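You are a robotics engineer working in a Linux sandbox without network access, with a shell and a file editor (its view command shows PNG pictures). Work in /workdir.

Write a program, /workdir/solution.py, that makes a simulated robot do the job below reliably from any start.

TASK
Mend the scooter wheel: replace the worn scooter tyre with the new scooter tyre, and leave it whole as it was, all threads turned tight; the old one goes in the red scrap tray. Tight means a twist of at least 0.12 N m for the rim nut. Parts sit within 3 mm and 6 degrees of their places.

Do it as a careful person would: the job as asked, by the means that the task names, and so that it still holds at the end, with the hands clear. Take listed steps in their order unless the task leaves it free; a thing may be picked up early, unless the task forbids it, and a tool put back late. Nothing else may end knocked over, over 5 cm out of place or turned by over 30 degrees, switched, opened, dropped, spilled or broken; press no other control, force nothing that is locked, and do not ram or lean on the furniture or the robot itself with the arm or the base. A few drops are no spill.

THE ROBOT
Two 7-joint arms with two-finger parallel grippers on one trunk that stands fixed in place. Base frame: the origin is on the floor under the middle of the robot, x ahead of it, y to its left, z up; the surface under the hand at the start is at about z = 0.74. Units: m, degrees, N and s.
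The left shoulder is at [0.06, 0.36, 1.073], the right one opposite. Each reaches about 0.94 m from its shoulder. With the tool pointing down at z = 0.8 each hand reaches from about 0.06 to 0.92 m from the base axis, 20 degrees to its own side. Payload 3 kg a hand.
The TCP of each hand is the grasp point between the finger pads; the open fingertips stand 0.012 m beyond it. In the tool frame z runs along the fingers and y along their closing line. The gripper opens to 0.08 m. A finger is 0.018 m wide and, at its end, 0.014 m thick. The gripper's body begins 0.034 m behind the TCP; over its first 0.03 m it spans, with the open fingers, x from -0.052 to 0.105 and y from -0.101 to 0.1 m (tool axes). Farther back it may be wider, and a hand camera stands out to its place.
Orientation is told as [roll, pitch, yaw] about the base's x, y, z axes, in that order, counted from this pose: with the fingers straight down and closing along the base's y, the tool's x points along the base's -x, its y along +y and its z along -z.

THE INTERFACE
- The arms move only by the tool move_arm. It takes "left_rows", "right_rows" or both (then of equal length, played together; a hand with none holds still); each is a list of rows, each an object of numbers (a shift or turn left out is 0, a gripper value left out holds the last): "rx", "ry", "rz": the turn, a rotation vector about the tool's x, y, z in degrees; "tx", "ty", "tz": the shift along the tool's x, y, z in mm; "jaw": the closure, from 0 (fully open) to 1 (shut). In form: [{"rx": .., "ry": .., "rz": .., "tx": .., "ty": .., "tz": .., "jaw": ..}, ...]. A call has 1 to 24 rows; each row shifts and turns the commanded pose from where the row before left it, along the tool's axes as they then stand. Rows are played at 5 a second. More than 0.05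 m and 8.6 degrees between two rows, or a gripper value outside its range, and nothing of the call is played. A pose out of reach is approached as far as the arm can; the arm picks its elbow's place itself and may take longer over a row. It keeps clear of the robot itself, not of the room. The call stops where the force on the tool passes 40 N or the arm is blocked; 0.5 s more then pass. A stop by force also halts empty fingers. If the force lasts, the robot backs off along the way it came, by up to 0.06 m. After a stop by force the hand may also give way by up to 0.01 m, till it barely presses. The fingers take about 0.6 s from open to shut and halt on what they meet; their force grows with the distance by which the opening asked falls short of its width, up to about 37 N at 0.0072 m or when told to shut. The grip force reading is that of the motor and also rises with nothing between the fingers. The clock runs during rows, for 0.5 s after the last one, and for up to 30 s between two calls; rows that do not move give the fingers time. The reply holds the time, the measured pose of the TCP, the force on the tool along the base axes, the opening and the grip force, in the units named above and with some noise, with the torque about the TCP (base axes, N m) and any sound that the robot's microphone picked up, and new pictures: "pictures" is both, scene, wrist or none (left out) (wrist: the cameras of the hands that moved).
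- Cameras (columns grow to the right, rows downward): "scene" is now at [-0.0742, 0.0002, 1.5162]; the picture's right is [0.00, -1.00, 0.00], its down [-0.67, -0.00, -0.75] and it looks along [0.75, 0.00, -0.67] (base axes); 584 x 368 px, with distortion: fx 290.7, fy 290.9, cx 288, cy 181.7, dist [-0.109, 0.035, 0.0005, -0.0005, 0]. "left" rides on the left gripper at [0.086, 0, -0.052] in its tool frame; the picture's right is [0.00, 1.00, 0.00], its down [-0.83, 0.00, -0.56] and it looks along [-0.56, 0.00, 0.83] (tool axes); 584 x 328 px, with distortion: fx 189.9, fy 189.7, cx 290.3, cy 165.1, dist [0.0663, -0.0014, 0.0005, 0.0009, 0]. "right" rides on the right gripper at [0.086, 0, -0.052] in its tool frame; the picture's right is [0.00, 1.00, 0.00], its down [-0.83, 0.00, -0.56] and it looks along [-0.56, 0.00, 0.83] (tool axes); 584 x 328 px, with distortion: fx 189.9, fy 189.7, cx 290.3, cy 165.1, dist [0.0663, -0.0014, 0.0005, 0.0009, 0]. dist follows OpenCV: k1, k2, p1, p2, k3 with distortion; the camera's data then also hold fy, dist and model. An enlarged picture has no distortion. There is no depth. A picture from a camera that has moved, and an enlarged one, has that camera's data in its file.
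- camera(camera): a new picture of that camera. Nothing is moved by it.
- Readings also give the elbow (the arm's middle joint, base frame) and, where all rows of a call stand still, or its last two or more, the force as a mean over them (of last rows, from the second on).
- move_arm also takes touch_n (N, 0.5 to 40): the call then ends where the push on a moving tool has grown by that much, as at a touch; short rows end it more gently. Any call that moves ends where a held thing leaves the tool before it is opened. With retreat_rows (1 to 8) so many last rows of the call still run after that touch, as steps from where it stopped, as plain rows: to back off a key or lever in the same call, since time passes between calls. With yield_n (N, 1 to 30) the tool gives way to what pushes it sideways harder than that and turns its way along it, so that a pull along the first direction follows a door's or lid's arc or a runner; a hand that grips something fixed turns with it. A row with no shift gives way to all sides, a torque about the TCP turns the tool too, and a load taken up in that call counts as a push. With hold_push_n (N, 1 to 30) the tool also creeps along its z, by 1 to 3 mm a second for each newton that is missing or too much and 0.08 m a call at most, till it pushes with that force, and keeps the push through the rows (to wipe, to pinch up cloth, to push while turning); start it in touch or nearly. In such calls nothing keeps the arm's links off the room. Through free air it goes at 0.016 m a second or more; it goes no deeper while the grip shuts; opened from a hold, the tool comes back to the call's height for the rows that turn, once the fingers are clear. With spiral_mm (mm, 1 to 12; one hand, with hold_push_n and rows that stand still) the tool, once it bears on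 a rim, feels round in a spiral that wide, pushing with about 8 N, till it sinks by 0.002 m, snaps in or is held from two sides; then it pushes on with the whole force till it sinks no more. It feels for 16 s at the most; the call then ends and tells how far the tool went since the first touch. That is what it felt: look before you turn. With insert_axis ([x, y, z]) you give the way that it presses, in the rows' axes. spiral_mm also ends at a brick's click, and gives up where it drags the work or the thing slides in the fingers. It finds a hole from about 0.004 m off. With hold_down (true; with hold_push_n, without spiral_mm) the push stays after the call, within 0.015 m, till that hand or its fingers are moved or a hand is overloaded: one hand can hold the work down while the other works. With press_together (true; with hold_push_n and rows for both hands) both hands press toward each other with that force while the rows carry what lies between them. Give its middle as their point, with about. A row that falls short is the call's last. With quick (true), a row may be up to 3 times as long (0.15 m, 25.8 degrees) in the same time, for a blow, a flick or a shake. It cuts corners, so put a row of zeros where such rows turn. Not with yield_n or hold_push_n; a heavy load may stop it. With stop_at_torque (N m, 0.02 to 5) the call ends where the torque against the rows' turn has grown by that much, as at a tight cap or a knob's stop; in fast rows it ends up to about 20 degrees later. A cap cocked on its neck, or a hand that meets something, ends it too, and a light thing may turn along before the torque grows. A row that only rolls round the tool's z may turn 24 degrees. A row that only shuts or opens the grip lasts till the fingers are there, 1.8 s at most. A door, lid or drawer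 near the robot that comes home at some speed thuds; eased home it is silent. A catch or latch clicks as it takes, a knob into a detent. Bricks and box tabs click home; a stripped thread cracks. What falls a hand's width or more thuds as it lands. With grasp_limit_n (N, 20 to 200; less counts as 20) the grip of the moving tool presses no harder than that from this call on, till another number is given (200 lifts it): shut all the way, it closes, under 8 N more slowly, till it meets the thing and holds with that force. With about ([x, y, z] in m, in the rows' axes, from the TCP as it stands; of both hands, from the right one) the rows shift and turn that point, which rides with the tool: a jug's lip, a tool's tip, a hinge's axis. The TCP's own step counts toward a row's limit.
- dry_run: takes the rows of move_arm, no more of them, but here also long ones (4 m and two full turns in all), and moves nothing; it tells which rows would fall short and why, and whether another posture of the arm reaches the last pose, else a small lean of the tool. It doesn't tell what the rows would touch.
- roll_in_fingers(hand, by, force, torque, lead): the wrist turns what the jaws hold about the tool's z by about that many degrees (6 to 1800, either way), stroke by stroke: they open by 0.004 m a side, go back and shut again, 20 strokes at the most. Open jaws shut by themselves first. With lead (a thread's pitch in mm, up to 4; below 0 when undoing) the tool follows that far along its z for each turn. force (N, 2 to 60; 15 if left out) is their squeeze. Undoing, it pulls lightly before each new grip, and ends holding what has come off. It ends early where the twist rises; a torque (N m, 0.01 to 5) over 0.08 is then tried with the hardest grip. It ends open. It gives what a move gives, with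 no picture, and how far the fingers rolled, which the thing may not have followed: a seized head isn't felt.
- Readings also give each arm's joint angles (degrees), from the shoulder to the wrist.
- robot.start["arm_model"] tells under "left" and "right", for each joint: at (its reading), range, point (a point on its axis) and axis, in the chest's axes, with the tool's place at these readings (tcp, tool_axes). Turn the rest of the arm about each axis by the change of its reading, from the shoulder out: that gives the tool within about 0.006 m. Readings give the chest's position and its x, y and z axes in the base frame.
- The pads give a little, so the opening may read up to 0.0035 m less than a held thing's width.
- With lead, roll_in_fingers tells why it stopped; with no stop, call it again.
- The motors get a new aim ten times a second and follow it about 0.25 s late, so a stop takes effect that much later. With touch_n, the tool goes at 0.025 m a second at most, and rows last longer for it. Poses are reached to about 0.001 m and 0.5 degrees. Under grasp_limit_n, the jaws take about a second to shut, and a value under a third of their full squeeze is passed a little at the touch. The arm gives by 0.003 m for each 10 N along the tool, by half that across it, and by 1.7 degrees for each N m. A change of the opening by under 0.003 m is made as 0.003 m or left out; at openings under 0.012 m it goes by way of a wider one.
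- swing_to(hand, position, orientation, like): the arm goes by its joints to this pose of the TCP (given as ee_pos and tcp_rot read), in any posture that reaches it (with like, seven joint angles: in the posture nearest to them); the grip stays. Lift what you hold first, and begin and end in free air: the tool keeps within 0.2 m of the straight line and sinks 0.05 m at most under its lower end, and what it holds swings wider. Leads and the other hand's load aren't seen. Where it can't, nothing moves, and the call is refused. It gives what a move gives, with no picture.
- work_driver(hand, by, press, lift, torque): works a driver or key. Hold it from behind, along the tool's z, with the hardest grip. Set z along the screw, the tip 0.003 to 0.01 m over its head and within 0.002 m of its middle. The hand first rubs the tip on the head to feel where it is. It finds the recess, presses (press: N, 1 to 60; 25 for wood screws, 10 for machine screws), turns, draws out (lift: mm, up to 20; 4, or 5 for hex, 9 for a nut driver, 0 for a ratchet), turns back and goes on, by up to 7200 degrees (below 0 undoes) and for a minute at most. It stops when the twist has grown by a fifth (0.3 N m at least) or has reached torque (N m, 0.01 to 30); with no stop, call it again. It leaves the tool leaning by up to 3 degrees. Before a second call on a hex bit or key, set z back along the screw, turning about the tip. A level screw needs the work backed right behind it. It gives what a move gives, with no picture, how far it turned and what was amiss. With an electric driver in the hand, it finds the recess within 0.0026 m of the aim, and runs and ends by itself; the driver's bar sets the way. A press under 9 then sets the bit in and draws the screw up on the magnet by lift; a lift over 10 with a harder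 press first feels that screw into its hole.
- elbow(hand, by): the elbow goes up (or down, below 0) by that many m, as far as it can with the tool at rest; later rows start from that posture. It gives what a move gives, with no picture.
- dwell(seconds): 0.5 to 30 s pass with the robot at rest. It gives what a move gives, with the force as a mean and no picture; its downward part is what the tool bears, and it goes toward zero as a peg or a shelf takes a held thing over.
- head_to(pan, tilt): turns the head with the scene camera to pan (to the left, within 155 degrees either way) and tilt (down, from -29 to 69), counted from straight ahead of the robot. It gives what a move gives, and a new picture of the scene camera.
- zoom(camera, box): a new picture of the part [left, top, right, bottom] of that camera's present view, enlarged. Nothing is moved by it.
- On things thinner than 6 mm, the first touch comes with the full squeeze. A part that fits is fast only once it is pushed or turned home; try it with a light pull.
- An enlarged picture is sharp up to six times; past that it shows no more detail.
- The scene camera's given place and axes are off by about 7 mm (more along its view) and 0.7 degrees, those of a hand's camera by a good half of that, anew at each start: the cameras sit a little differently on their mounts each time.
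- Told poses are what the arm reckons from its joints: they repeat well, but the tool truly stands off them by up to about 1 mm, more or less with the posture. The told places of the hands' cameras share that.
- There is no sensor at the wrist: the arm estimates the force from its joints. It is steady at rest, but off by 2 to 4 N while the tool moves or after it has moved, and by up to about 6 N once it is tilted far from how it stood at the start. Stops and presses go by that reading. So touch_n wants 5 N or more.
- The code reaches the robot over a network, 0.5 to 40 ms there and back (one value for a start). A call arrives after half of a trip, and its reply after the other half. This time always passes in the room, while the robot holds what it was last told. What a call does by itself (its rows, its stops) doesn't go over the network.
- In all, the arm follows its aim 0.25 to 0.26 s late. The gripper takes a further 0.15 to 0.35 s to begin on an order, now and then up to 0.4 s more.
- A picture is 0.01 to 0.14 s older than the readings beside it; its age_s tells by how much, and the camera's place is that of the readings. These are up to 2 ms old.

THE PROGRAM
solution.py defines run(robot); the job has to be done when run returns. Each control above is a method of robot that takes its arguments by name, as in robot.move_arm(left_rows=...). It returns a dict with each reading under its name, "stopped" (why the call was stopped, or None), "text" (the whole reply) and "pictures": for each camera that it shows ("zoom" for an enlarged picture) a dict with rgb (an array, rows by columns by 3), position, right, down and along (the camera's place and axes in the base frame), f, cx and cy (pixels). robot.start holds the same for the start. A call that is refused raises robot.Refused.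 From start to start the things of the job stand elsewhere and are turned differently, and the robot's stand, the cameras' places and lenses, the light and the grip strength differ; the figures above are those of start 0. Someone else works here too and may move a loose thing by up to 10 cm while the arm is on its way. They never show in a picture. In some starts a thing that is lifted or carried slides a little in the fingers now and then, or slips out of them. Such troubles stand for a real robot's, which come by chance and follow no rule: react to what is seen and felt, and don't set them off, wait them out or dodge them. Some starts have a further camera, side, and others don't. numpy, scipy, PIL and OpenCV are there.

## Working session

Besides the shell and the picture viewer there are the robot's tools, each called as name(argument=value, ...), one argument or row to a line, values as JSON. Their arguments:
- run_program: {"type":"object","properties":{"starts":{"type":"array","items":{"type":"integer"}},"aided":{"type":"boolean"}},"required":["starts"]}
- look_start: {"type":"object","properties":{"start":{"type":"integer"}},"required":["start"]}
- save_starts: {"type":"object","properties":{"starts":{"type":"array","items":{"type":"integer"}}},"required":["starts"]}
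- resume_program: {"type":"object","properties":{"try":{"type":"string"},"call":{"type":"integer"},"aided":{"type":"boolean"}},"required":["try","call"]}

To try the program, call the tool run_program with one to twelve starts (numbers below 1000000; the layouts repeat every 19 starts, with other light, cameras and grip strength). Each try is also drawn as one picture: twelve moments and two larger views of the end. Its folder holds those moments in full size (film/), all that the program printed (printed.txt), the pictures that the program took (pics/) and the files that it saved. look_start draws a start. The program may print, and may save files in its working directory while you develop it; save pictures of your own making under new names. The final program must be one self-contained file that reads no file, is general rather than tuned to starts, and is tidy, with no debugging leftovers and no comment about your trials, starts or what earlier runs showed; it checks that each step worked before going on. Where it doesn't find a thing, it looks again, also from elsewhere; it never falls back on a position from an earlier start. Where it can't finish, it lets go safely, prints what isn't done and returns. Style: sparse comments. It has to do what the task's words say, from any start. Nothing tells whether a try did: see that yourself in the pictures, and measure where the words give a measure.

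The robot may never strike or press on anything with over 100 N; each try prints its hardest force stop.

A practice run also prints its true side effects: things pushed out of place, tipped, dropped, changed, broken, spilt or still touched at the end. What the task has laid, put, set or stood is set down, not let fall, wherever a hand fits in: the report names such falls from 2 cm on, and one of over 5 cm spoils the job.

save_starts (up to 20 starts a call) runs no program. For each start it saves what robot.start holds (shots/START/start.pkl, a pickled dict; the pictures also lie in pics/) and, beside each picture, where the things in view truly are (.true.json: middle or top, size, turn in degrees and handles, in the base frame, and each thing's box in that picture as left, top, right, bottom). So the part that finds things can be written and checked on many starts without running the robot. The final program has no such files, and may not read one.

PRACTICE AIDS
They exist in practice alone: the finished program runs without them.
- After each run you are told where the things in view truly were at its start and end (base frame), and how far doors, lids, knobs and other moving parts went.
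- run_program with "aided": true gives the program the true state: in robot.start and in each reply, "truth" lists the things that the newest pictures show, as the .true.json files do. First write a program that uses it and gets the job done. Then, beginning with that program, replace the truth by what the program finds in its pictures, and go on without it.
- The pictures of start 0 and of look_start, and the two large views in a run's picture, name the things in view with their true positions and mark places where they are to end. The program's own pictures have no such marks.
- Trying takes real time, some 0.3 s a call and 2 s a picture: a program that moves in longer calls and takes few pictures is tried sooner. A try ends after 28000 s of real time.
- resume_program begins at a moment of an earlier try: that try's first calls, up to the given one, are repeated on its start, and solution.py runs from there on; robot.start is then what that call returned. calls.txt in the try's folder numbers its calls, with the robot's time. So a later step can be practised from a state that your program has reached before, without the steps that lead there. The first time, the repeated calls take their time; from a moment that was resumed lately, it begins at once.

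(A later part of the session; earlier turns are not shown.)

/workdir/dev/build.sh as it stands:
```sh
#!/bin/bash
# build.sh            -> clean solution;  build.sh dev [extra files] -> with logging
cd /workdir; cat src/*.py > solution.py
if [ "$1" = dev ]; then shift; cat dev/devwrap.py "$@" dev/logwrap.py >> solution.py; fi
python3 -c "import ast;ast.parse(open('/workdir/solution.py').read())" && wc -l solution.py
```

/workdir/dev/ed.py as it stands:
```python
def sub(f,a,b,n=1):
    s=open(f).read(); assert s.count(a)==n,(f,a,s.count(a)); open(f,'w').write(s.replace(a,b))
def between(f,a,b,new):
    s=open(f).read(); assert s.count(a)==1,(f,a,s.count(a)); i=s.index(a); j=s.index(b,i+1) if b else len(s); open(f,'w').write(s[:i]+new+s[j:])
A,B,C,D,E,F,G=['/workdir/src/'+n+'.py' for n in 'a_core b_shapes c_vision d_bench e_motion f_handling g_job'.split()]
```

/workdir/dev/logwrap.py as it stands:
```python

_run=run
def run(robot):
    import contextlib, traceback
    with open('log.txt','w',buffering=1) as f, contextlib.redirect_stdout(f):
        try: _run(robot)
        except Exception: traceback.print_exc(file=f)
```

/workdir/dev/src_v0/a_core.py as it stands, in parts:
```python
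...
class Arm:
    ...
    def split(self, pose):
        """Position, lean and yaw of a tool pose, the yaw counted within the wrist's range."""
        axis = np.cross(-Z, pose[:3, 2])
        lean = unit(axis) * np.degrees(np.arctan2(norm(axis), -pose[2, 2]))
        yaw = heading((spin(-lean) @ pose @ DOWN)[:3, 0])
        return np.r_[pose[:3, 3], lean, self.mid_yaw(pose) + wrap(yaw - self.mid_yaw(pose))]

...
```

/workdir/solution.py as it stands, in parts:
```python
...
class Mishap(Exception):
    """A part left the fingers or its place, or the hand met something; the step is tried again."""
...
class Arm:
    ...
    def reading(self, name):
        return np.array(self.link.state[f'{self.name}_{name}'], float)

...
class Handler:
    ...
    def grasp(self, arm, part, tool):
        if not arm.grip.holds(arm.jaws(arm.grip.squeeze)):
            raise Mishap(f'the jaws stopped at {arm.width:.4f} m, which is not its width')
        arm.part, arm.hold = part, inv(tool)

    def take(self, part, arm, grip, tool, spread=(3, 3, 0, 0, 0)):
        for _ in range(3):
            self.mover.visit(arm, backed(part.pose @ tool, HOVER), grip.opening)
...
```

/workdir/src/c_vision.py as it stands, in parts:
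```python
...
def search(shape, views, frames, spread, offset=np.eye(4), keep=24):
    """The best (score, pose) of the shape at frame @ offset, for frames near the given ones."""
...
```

```bash
cd /workdir && cat > dev/graspforce.py <<'EOF'
import re,glob,numpy as np
rows=[]
for f in sorted(glob.glob('runs/0[123]*/log.txt')):
    L=open(f).read().splitlines(); usual='usual'
    for i,l in enumerate(L):
        m=re.search(r'\] grasp [lr] .* w ([\d.]+) F \[(.*?)\]',l)
        if m:
            F=np.array(m[2].split(),float); nxt=' '.join(L[i+1:i+4])
            bad='LIMIT' if 'passed its limit' in nxt else 'STUCK' if 'does not come free' in nxt else 'slip' if 'slipped' in nxt and 'DROP' not in nxt else 'ok'
            rows.append((np.linalg.norm(F[:2]),np.linalg.norm(F),float(m[1]),bad,f[5:-8],i))
print(len(rows),np.percentile([r[0] for r in rows],[50,90,99]))
for r in sorted(rows,key=lambda r:-r[1])[:32]: print('%.1f %.1f w %.4f %s %s %d'%r)
print([('%.0f'%r[1],r[3],r[4]) for r in rows if r[3] in('LIMIT','STUCK')])
EOF
python3 dev/graspforce.py
```

```text
2144 [1.48660687 2.97875007 4.80326961]
20.3 20.3 w 0.0184 LIMIT 031_start509 71
16.6 17.2 w 0.0175 slip 019_start78 129
9.0 11.3 w 0.0784 ok 019_start77 159
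9.3 9.4 w 0.0218 STUCK 031_start509 82
4.6 7.8 w 0.0731 ok 022_start123 84
4.4 7.4 w 0.0727 ok 031_start501 111
5.7 7.3 w 0.0145 ok 023_start211 18
6.2 7.1 w 0.0736 ok 029_start310 256
6.8 7.0 w 0.0736 ok 016_start45 52
6.6 6.9 w 0.0330 ok 016_start40 9
5.6 6.9 w 0.0221 ok 028_start213 106
6.5 6.7 w 0.0739 ok 023_start200 58
5.9 6.6 w 0.0737 ok 019_start86 160
2.2 6.5 w 0.0143 ok 018_start58 360
2.2 6.5 w 0.0144 ok 022_start119 257
6.4 6.4 w 0.0732 ok 028_start214 60
6.4 6.4 w 0.0329 ok 028_start229 9
5.7 6.1 w 0.0734 ok 019_start78 20
4.0 5.8 w 0.0741 LIMIT 018_start60 117
5.7 5.8 w 0.0738 ok 023_start201 52
2.9 5.8 w 0.0297 ok 022_start127 214
2.7 5.8 w 0.0297 ok 023_start209 41
2.0 5.7 w 0.0736 ok 029_start310 451
5.1 5.6 w 0.0164 ok 022_start117 418
4.8 5.6 w 0.0731 ok 031_start502 142
0.9 5.6 w 0.0144 ok 023_start205 136
2.4 5.5 w 0.0296 ok 022_start121 153
0.7 5.5 w 0.0215 ok 022_start121 30
5.2 5.5 w 0.0735 ok 029_start302 786
2.0 5.4 w 0.0736 ok 019_start79 194
2.1 5.3 w 0.0164 ok 031_start509 51
5.2 5.3 w 0.0736 ok 016_start40 73
[('1', 'STUCK', '016_start39'), ('2', 'STUCK', '018_start58'), ('6', 'LIMIT', '018_start60'), ('3', 'STUCK', '018_start61'), ('3', 'STUCK', '018_start61'), ('1', 'STUCK', '018_start63'), ('2', 'STUCK', '018_start64'), ('2', 'STUCK', '018_start64'), ('2', 'STUCK', '018_start64'), ('2', 'STUCK', '018_start64'), ('4', 'STUCK', '018_start73'), ('0', 'STUCK', '018_start73'), ('3', 'STUCK', '018_start73'), ('3', 'STUCK', '018_start73'), ('3', 'STUCK', '019_start80'), ('3', 'STUCK', '019_start82'), ('4', 'STUCK', '020_start105'), ('2', 'LIMIT', '022_start138'), ('3', 'LIMIT', '023_start210'), ('5', 'STUCK', '028_start213'), ('4', 'STUCK', '028_start213'), ('3', 'STUCK', '028_start213'), ('1', 'STUCK', '028_start213'), ('3', 'STUCK', '028_start213'),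 ('4', 'STUCK', '028_start213'), ('1', 'STUCK', '028_start213'), ('2', 'STUCK', '028_start213'), ('2', 'STUCK', '028_start213'), ('3', 'STUCK', '028_start213'), ('2', 'STUCK', '028_start213'), ('1', 'STUCK', '028_start213'), ('2', 'STUCK', '028_start213'), ('3', 'STUCK', '028_start213'), ('2', 'STUCK', '029_start301'), ('2', 'LIMIT', '029_start306'), ('5', 'STUCK', '029_start310'), ('20', 'LIMIT', '031_start509'), ('9', 'STUCK', '031_start509')]
```

```bash
cd /workdir && cat > /tmp/e.py <<'EOF'
exec(open('/workdir/dev/ed.py').read())
sub(F,"""which is not its width')
""","""which is not its width')
        if norm(arm.reading('force')) > 14:
            arm.shunned.append(arm.pose)
            raise Mishap('the jaws bear on something fixed')
""")
EOF
python3 /tmp/e.py; awk 'length>120{print FILENAME": "FNR}' src/*.py; python3 dev/mock2.py 3 | tail -2; dev/build.sh; python3 -m pyflakes solution.py 2>&1 | head; grep -n '#' solution.py | cut -c1-150; grep -n -i 'truth\|open(\|pickle\|DEV\|trial\|debug' solution.py
python3 - <<'EOF'
import ast,re,collections
s=open('/workdir/solution.py').read(); t=ast.parse(s); words=collections.Counter(re.findall(r'\w+',s))
names={n.name for n in ast.walk(t) if isinstance(n,(ast.FunctionDef,ast.ClassDef))}|{n.id for n in ast.walk(t) if isinstance(n,ast.Name) and isinstance(n.ctx,ast.Store)}|{n.attr for n in ast.walk(t) if isinstance(n,ast.Attribute) and isinstance(n.ctx,ast.Store)}
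print('used once:',[n for n in names if words[n]<2])
EOF
```

```text
press on the wheel trim 874
[-0.19 -0.65  0.  ] [0.49 0.58 0.  ]
1549 solution.py
python3.13: No module named pyflakes
30:# ---------------------------------------------------------------- geometry
115:# ---------------------------------------------------------------- arms
272:# ---------------------------------------------------------------- shapes (mm)
377:# ---------------------------------------------------------------- pictures
560:# ---------------------------------------------------------------- parts and bench
660:    settle = 0.0055  # not pressed home: it settles by its own weight
793:# ---------------------------------------------------------------- moving and seeking
991:# ---------------------------------------------------------------- handling
996:LOW, HIGH = TABLE + 0.1108, TABLE + 0.1165  # the tool at a tight nut, fingertips clear of the boss, and at a loose one
1105:    # planning
1162:    # looking
1211:    # picking
1275:    # placing
1345:    # nuts
1401:# ---------------------------------------------------------------- the job
used once: ['run']
```

run_program(
  starts=[600,601,602,603,604,605,606,607,608,609,610,611],
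  aided=false,
)

```text
start 600: the program ran to its end; ended at 361 s after 126 calls; force stops 4, the hardest at 78 N; side effects: none; picture: runs/032_start600/film.png
truly, at the start (base frame, m): new scooter tyre middle [0.772, 0.28, 0.765], turned 110.0 degrees; outer rim half middle [0.74, 0.03, 0.822], turned -90.0 degrees; wheel trim middle [0.74, 0.03, 0.852], turned -90.0 degrees; worn scooter tyre middle [0.74, 0.03, 0.795], turned -90.0 degrees; red scrap tray top [0.8, -0.3, 0.744], turned -90.0 degrees; scrap tray middle [0.8, -0.3, 0.754], turned -90.0 degrees
truly, at the end (base frame, m): new scooter tyre middle [0.817, 0.351, 0.765], turned 110.0 degrees; outer rim half middle [0.74, 0.03, 0.822], turned -90.0 degrees; rim nut middle [0.784, 0.484, 0.749], turned 143.0 degrees; rim nut middle [0.63, 0.28, 0.751], turned -90.0 degrees; rim nut middle [0.716, 0.054, 0.835], turned -90.0 degrees; rim nut middle [0.65, 0.34, 0.751], turned -75.0 degrees; wheel trim middle [0.61, 0.18, 0.762], turned -90.0 degrees; worn scooter tyre middle [0.74, 0.03, 0.795], turned -90.0 degrees; red scrap tray top [0.8, -0.3, 0.744], turned -90.0 degrees
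done: find the wheel, the new tyre and the tray
done: take off the wheel trim
rim nut 2: stopped in row 4 (left hand): the force on the tool passed its limit at 40 N (the readings are from after the stop); the commanded pose is now the measured one
rim nut 2: stopped in row 16 (left hand): the force on the tool passed its limit at 49 N (the readings are from after the stop); the commanded pose is now the measured one
stopped: stopped in row 3 (left hand): the force on the tool passed its limit at 78 N (the readings are from after the stop); the commanded pose is now the measured one
not done: take off the rim nuts; take off the outer rim half; put the worn tyre in the scrap tray; fit the new tyre; fit the outer rim half; fit and tighten the rim nuts; press on the wheel trim

start 601: the program ran to its end; ended at 1216 s after 659 calls; force stops 0; side effects: none; picture: runs/032_start601/film.png
truly, at the start (base frame, m): new scooter tyre middle [0.785, 0.32, 0.765], turned -98.0 degrees; outer rim half middle [0.74, 0.03, 0.822], turned -90.0 degrees; wheel trim middle [0.74, 0.03, 0.852], turned -90.0 degrees; worn scooter tyre middle [0.74, 0.03, 0.795], turned -90.0 degrees; red scrap tray top [0.8, -0.3, 0.744], turned -90.0 degrees
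truly, at the end (base frame, m): new scooter tyre middle [0.74, 0.03, 0.795], turned 150.0 degrees; outer rim half middle [0.741, 0.031, 0.822], turned -90.0 degrees; wheel trim middle [0.74, 0.03, 0.852], turned -91.0 degrees; worn scooter tyre middle [0.802, -0.3, 0.769], turned -153.0 degrees; red scrap tray top [0.8, -0.3, 0.744], turned -90.0 degrees
done: find the wheel, the new tyre and the tray
done: take off the wheel trim
rim nut 4: it slipped out of the fingers
rim nut 4: found at [0.716 0.053 0.843], tilted by 0 degrees
rim nut 4: it slipped out of the fingers
rim nut 4: found at [0.729 0.073 0.836], tilted by 0 degrees
done: take off the rim nuts
done: take off the outer rim half
done: put the worn tyre in the scrap tray
done: fit the new tyre
done: fit the outer rim half
done: fit and tighten the rim nuts
done: press on the wheel trim

start 602: the program ran to its end; ended at 1112 s after 615 calls; force stops 0; side effects: none; picture: runs/032_start602/film.png
truly, at the start (base frame, m): new scooter tyre middle [0.809, 0.322, 0.765], turned -141.0 degrees; outer rim half middle [0.74, -0.07, 0.822], turned -90.0 degrees; wheel trim middle [0.74, -0.07, 0.852], turned -90.0 degrees; worn scooter tyre middle [0.74, -0.07, 0.795], turned -90.0 degrees; red scrap tray top [0.8, -0.4, 0.744], turned -90.0 degrees
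truly, at the end (base frame, m): new scooter tyre middle [0.74, -0.07, 0.795], turned 128.0 degrees; outer rim half middle [0.741, -0.069, 0.822], turned -90.0 degrees; wheel trim middle [0.74, -0.07, 0.852], turned -90.0 degrees; worn scooter tyre middle [0.799, -0.402, 0.769], turned -90.0 degrees; red scrap tray top [0.8, -0.4, 0.744], turned -90.0 degrees
done: find the wheel, the new tyre and the tray
done: take off the wheel trim
done: take off the rim nuts
done: take off the outer rim half
done: put the worn tyre in the scrap tray
done: fit the new tyre
done: fit the outer rim half
done: fit and tighten the rim nuts
done: press on the wheel trim

start 603: the program ran to its end; ended at 1141 s after 619 calls; force stops 0; side effects: none; picture: runs/032_start603/film.png
truly, at the start (base frame, m): new scooter tyre middle [0.722, 0.296, 0.765], turned -12.0 degrees; outer rim half middle [0.74, 0.03, 0.822], turned -90.0 degrees; wheel trim middle [0.74, 0.03, 0.852], turned -90.0 degrees; worn scooter tyre middle [0.74, 0.03, 0.795], turned -90.0 degrees; red scrap tray top [0.8, -0.3, 0.744], turned -90.0 degrees; scrap tray middle [0.8, -0.3, 0.754], turned -90.0 degrees
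truly, at the end (base frame, m): new scooter tyre middle [0.741, 0.03, 0.795], turned 180.0 degrees; outer rim half middle [0.74, 0.031, 0.822], turned -90.0 degrees; wheel trim middle [0.74, 0.03, 0.852], turned -90.0 degrees; worn scooter tyre middle [0.802, -0.299, 0.769], turned -149.0 degrees; red scrap tray top [0.8, -0.3, 0.744], turned -90.0 degrees
done: find the wheel, the new tyre and the tray
done: take off the wheel trim
done: take off the rim nuts
done: take off the outer rim half
done: put the worn tyre in the scrap tray
done: fit the new tyre
done: fit the outer rim half
done: fit and tighten the rim nuts
done: press on the wheel trim

start 604: the program ran to its end; ended at 1148 s after 615 calls; force stops 0; side effects: none; picture: runs/032_start604/film.png
truly, at the start (base frame, m): new scooter tyre middle [0.746, 0.341, 0.765], turned 147.0 degrees; outer rim half middle [0.74, 0.03, 0.822], turned -90.0 degrees; wheel trim middle [0.74, 0.03, 0.852], turned -90.0 degrees; worn scooter tyre middle [0.74, 0.03, 0.795], turned -90.0 degrees; red scrap tray top [0.8, -0.3, 0.744], turned -90.0 degrees; scrap tray middle [0.8, -0.3, 0.754], turned -90.0 degrees
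truly, at the end (base frame, m): new scooter tyre middle [0.74, 0.03, 0.795], turned -9.0 degrees; outer rim half middle [0.74, 0.031, 0.822], turned -90.0 degrees; wheel trim middle [0.74, 0.03, 0.852], turned -90.0 degrees; worn scooter tyre middle [0.798, -0.299, 0.769], turned -153.0 degrees; red scrap tray top [0.8, -0.3, 0.744], turned -90.0 degrees
done: find the wheel, the new tyre and the tray
done: take off the wheel trim
done: take off the rim nuts
done: take off the outer rim half
done: put the worn tyre in the scrap tray
done: fit the new tyre
done: fit the outer rim half
done: fit and tighten the rim nuts
done: press on the wheel trim

start 605: the program ran to its end; ended at 1139 s after 623 calls; force stops 0; side effects: none; picture: runs/032_start605/film.png
truly, at the start (base frame, m): new scooter tyre middle [0.728, 0.315, 0.765], turned 53.0 degrees; outer rim half middle [0.74, -0.07, 0.822], turned -90.0 degrees; wheel trim middle [0.74, -0.07, 0.852], turned -90.0 degrees; worn scooter tyre middle [0.74, -0.07, 0.795], turned -90.0 degrees; red scrap tray top [0.8, -0.4, 0.744], turned -90.0 degrees; scrap tray middle [0.8, -0.4, 0.754], turned -90.0 degrees
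truly, at the end (base frame, m): new scooter tyre middle [0.741, -0.07, 0.795], turned -19.0 degrees; outer rim half middle [0.74, -0.07, 0.822], turned -90.0 degrees; wheel trim middle [0.74, -0.07, 0.852], turned -90.0 degrees; worn scooter tyre middle [0.802, -0.399, 0.769], turned -90.0 degrees; red scrap tray top [0.8, -0.4, 0.744], turned -90.0 degrees
done: find the wheel, the new tyre and the tray
done: take off the wheel trim
done: take off the rim nuts
done: take off the outer rim half
done: put the worn tyre in the scrap tray
new tyre: it is not seen where it should be
new tyre: found at [0.67  0.3   0.765], tilted by 0 degrees
done: fit the new tyre
done: fit the outer rim half
done: fit and tighten the rim nuts
done: press on the wheel trim

start 606: the program ran to its end; ended at 1129 s after 623 calls; force stops 0; side effects: none; picture: runs/032_start606/film.png
truly, at the start (base frame, m): new scooter tyre middle [0.752, 0.293, 0.765], turned 20.0 degrees; outer rim half middle [0.74, -0.02, 0.822], turned -90.0 degrees; wheel trim middle [0.74, -0.02, 0.852], turned -90.0 degrees; worn scooter tyre middle [0.74, -0.02, 0.795], turned -90.0 degrees; red scrap tray top [0.8, -0.35, 0.744], turned -90.0 degrees; scrap tray middle [0.8, -0.35, 0.754], turned -90.0 degrees
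truly, at the end (base frame, m): new scooter tyre middle [0.74, -0.02, 0.795], turned -112.0 degrees; outer rim half middle [0.74, -0.019, 0.822], turned -90.0 degrees; wheel trim middle [0.74, -0.02, 0.852], turned -90.0 degrees; worn scooter tyre middle [0.798, -0.351, 0.769], turned -153.0 degrees; red scrap tray top [0.8, -0.35, 0.744], turned -90.0 degrees
done: find the wheel, the new tyre and the tray
done: take off the wheel trim
done: take off the rim nuts
done: take off the outer rim half
done: put the worn tyre in the scrap tray
done: fit the new tyre
done: fit the outer rim half
done: fit and tighten the rim nuts
done: press on the wheel trim

start 607: the program ran to its end; ended at 1133 s after 608 calls; force stops 0; side effects: none; picture: runs/032_start607/film.png
truly, at the start (base frame, m): new scooter tyre middle [0.748, 0.33, 0.765], turned -121.0 degrees; outer rim half middle [0.74, 0.03, 0.822], turned -90.0 degrees; wheel trim middle [0.74, 0.03, 0.852], turned -90.0 degrees; worn scooter tyre middle [0.74, 0.03, 0.795], turned -90.0 degrees; red scrap tray top [0.8, -0.3, 0.744], turned -90.0 degrees; scrap tray middle [0.8, -0.3, 0.754], turned -90.0 degrees
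truly, at the end (base frame, m): new scooter tyre middle [0.741, 0.03, 0.795], turned 82.0 degrees; outer rim half middle [0.74, 0.031, 0.822], turned -90.0 degrees; wheel trim middle [0.74, 0.03, 0.852], turned -85.0 degrees; worn scooter tyre middle [0.803, -0.3, 0.769], turned -149.0 degrees; red scrap tray top [0.8, -0.3, 0.744], turned -90.0 degrees
done: find the wheel, the new tyre and the tray
done: take off the wheel trim
done: take off the rim nuts
done: take off the outer rim half
done: put the worn tyre in the scrap tray
done: fit the new tyre
done: fit the outer rim half
done: fit and tighten the rim nuts
done: press on the wheel trim

start 608: the program ran to its end; ended at 1166 s after 656 calls; force stops 0; side effects: none; picture: runs/032_start608/film.png
truly, at the start (base frame, m): new scooter tyre middle [0.746, 0.354, 0.765], turned 102.0 degrees; outer rim half middle [0.74, 0.03, 0.822], turned -90.0 degrees; wheel trim middle [0.74, 0.03, 0.852], turned -90.0 degrees; worn scooter tyre middle [0.74, 0.03, 0.795], turned -90.0 degrees; red scrap tray top [0.8, -0.3, 0.744], turned -90.0 degrees; scrap tray middle [0.8, -0.3, 0.754], turned -90.0 degrees
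truly, at the end (base frame, m): new scooter tyre middle [0.74, 0.03, 0.795], turned -57.0 degrees; outer rim half middle [0.741, 0.03, 0.822], turned -90.0 degrees; wheel trim middle [0.74, 0.03, 0.852], turned -90.0 degrees; worn scooter tyre middle [0.799, -0.301, 0.769], turned -153.0 degrees; red scrap tray top [0.8, -0.3, 0.744], turned -90.0 degrees
done: find the wheel, the new tyre and the tray
done: take off the wheel trim
done: take off the rim nuts
done: take off the outer rim half
done: put the worn tyre in the scrap tray
done: fit the new tyre
done: fit the outer rim half
rim nut 1: it is not seen where it should be
rim nut 1: found at [0.69  0.183 0.751], tilted by 0 degrees
done: fit and tighten the rim nuts
done: press on the wheel trim

start 609: the program ran to its end; ended at 1220 s after 669 calls; force stops 0; side effects: none; picture: runs/032_start609/film.png
truly, at the start (base frame, m): new scooter tyre middle [0.82, 0.436, 0.765], turned -175.0 degrees; outer rim half middle [0.74, 0.08, 0.822], turned -90.0 degrees; wheel trim middle [0.74, 0.08, 0.852], turned -90.0 degrees; worn scooter tyre middle [0.74, 0.08, 0.795], turned -90.0 degrees; red scrap tray top [0.8, -0.25, 0.744], turned -90.0 degrees
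truly, at the end (base frame, m): new scooter tyre middle [0.74, 0.08, 0.795], turned 175.0 degrees; outer rim half middle [0.74, 0.08, 0.822], turned -90.0 degrees; wheel trim middle [0.74, 0.08, 0.852], turned -90.0 degrees; worn scooter tyre middle [0.802, -0.251, 0.769], turned -147.0 degrees; red scrap tray top [0.8, -0.25, 0.744], turned -90.0 degrees
done: find the wheel, the new tyre and the tray
done: take off the wheel trim
done: take off the rim nuts
done: take off the outer rim half
done: put the worn tyre in the scrap tray
done: fit the new tyre
done: fit the outer rim half
rim nut 2: it slipped out of the fingers
rim nut 2: found at [0.707 0.47  0.749], tilted by 92 degrees
rim nut 2: it slipped out of the fingers
rim nut 2: found at [0.708 0.373 0.749], tilted by 93 degrees
rim nut 2: found at [0.674 0.286 0.751], tilted by 0 degrees
done: fit and tighten the rim nuts
done: press on the wheel trim

start 610: the program ran to its end; ended at 1139 s after 618 calls; force stops 0; side effects: none; picture: runs/032_start610/film.png
truly, at the start (base frame, m): new scooter tyre middle [0.751, 0.294, 0.765], turned -179.0 degrees; outer rim half middle [0.74, 0.03, 0.822], turned -90.0 degrees; wheel trim middle [0.74, 0.03, 0.852], turned -90.0 degrees; worn scooter tyre middle [0.74, 0.03, 0.795], turned -90.0 degrees; red scrap tray top [0.8, -0.3, 0.744], turned -90.0 degrees
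truly, at the end (base frame, m): new scooter tyre middle [0.74, 0.031, 0.795], turned 43.0 degrees; outer rim half middle [0.74, 0.03, 0.822], turned -90.0 degrees; wheel trim middle [0.74, 0.03, 0.852], turned -90.0 degrees; worn scooter tyre middle [0.798, -0.3, 0.769], turned -150.0 degrees; red scrap tray top [0.8, -0.3, 0.744], turned -90.0 degrees
done: find the wheel, the new tyre and the tray
done: take off the wheel trim
done: take off the rim nuts
done: take off the outer rim half
done: put the worn tyre in the scrap tray
done: fit the new tyre
done: fit the outer rim half
done: fit and tighten the rim nuts
done: press on the wheel trim

start 611: the program ran to its end; ended at 1135 s after 627 calls; force stops 0; side effects: none; picture: runs/032_start611/film.png
truly, at the start (base frame, m): new scooter tyre middle [0.805, 0.585, 0.765], turned 64.0 degrees; outer rim half middle [0.79, 0.13, 0.822], turned -90.0 degrees; wheel trim middle [0.79, 0.13, 0.852], turned -90.0 degrees; worn scooter tyre middle [0.79, 0.13, 0.795], turned -90.0 degrees; red scrap tray top [0.85, -0.2, 0.744], turned -90.0 degrees; scrap tray middle [0.85, -0.2, 0.754], turned -90.0 degrees
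truly, at the end (base frame, m): new scooter tyre middle [0.791, 0.131, 0.795], turned -31.0 degrees; outer rim half middle [0.79, 0.131, 0.822], turned -90.0 degrees; wheel trim middle [0.79, 0.13, 0.852], turned -90.0 degrees; worn scooter tyre middle [0.851, -0.199, 0.769], turned -147.0 degrees; red scrap tray top [0.85, -0.2, 0.744], turned -90.0 degrees
done: find the wheel, the new tyre and the tray
done: take off the wheel trim
done: take off the rim nuts
done: take off the outer rim half
done: put the worn tyre in the scrap tray
done: fit the new tyre
done: fit the outer rim half
done: fit and tighten the rim nuts
done: press on the wheel trim
```

View /workdir/runs/032_start600/film.png

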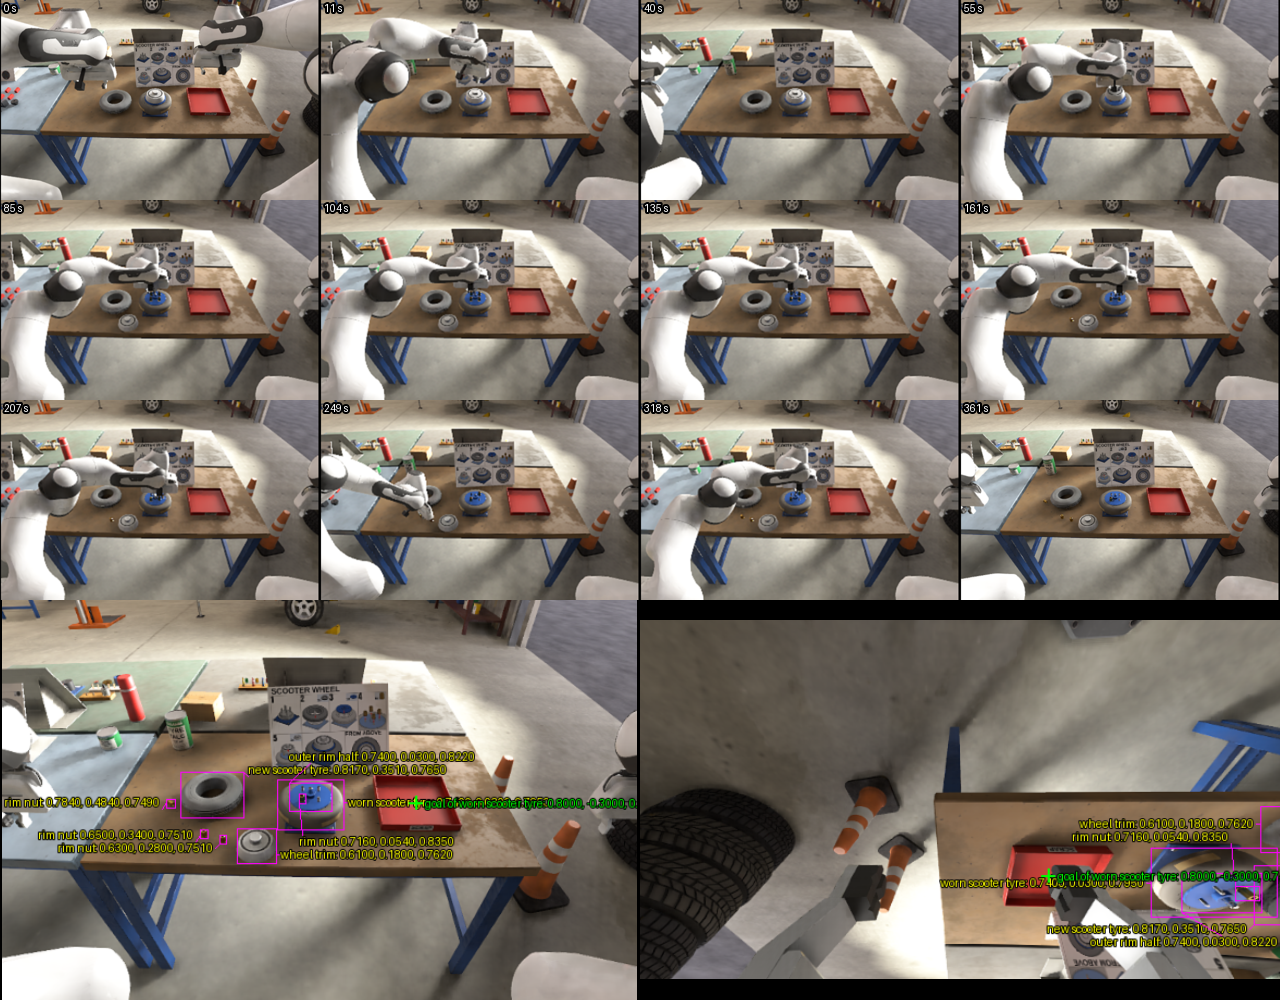

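```bash
cd /workdir && rm -rf dev/src_v4 && cp -r src dev/src_v4; cut -c1-200 runs/032_start600/calls.txt | sed -n 40,130p; ls runs/032_start600/pics runs/032_start600/film | tr '\n' ' '
```

```text
40 69.2 s move_arm
41 69.2 s zoom
42 73.0 s move_arm
43 73.0 s zoom
44 75.3 s move_arm
45 75.4 s zoom
46 76.5 s move_arm
47 77.6 s move_arm
48 78.9 s move_arm
49 85.3 s move_arm
50 91.4 s move_arm
51 97.6 s move_arm
52 104.0 s move_arm
53 110.0 s move_arm
54 116.5 s move_arm
55 122.7 s move_arm
56 128.6 s move_arm
57 134.7 s move_arm
58 140.7 s move_arm
59 141.8 s move_arm
60 143.3 s move_arm
61 144.8 s move_arm
62 149.3 s move_arm
63 149.3 s zoom
64 150.5 s move_arm
65 152.7 s move_arm
66 153.8 s move_arm
67 155.6 s move_arm
68 155.6 s zoom
69 160.0 s move_arm
70 160.0 s zoom
71 161.2 s move_arm
72 162.3 s move_arm
73 163.6 s move_arm
74 169.9 s move_arm
75 175.9 s move_arm
76 182.0 s move_arm
77 187.9 s move_arm
78 194.2 s move_arm
79 200.4 s move_arm
80 206.5 s move_arm
81 212.8 s move_arm
82 219.0 s move_arm
83 225.1 s move_arm
84 226.2 s move_arm
85 227.8 s move_arm
86 229.4 s move_arm
87 234.9 s move_arm
88 236.3 s move_arm
89 239.5 s move_arm
90 239.5 s zoom
91 243.7 s move_arm
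92 247.1 s move_arm
93 247.1 s zoom
94 248.5 s move_arm
95 250.4 s move_arm
96 251.8 s move_arm
97 253.5 s move_arm
98 253.5 s zoom
99 258.6 s move_arm
100 258.6 s zoom
101 260.0 s move_arm
102 261.1 s move_arm
103 262.4 s move_arm
104 268.8 s move_arm
105 274.9 s move_arm
106 281.0 s move_arm
107 287.3 s move_arm
108 293.7 s move_arm
109 299.6 s move_arm
110 305.7 s move_arm
111 312.0 s move_arm
112 318.2 s move_arm
113 324.3 s move_arm
114 325.4 s move_arm
115 326.9 s move_arm
116 328.5 s move_arm
117 333.9 s move_arm
118 335.2 s move_arm
119 336.6 s move_arm
120 338.4 s move_arm
121 343.7 s move_arm
122 348.9 s move_arm
123 350.3 s move_arm
124 352.0 s move_arm
125 355.2 s move_arm
126 360.9 s swing_to
runs/032_start600/film: 00_0s.png 01_11s.png 02_40s.png 03_55s.png 04_85s.png 05_104s.png 06_135s.png 07_161s.png 08_207s.png 09_249s.png 10_318s.png 11_361s.png  runs/032_start600/pics: 000_left.json 000_left.png 000_right.json 000_right.png 000_scene.json 000_scene.png 001_left.json 001_left.png 002_right.json 002_right.png 003_scene.json 003_scene.png 007_zoom.json 007_zoom.png 010_zoom.json 010_zoom.png 012_zoom.json 012_zoom.png 015_zoom.json 015_zoom.png 017_zoom.json 017_zoom.png 022_zoom.json 022_zoom.png 025_zoom.json 025_zoom.png 028_zoom.json 028_zoom.png 029_zoom.json 029_zoom.png 030_scene.json 030_scene.png 031_zoom.json 031_zoom.png 033_zoom.json 033_zoom.png 042_zoom.json 042_zoom.png 048_zoom.json 048_zoom.png 051_zoom.json 051_zoom.png 053_zoom.json 053_zoom.png 056_zoom.json 056_zoom.png 083_zoom.json 083_zoom.png 089_zoom.json 089_zoom.png 091_zoom.json 091_zoom.png 118_zoom.json 118_zoom.png 121_zoom.json 121_zoom.png 127_zoom.json 127_zoom.png 129_zoom.json 129_zoom.png 
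```

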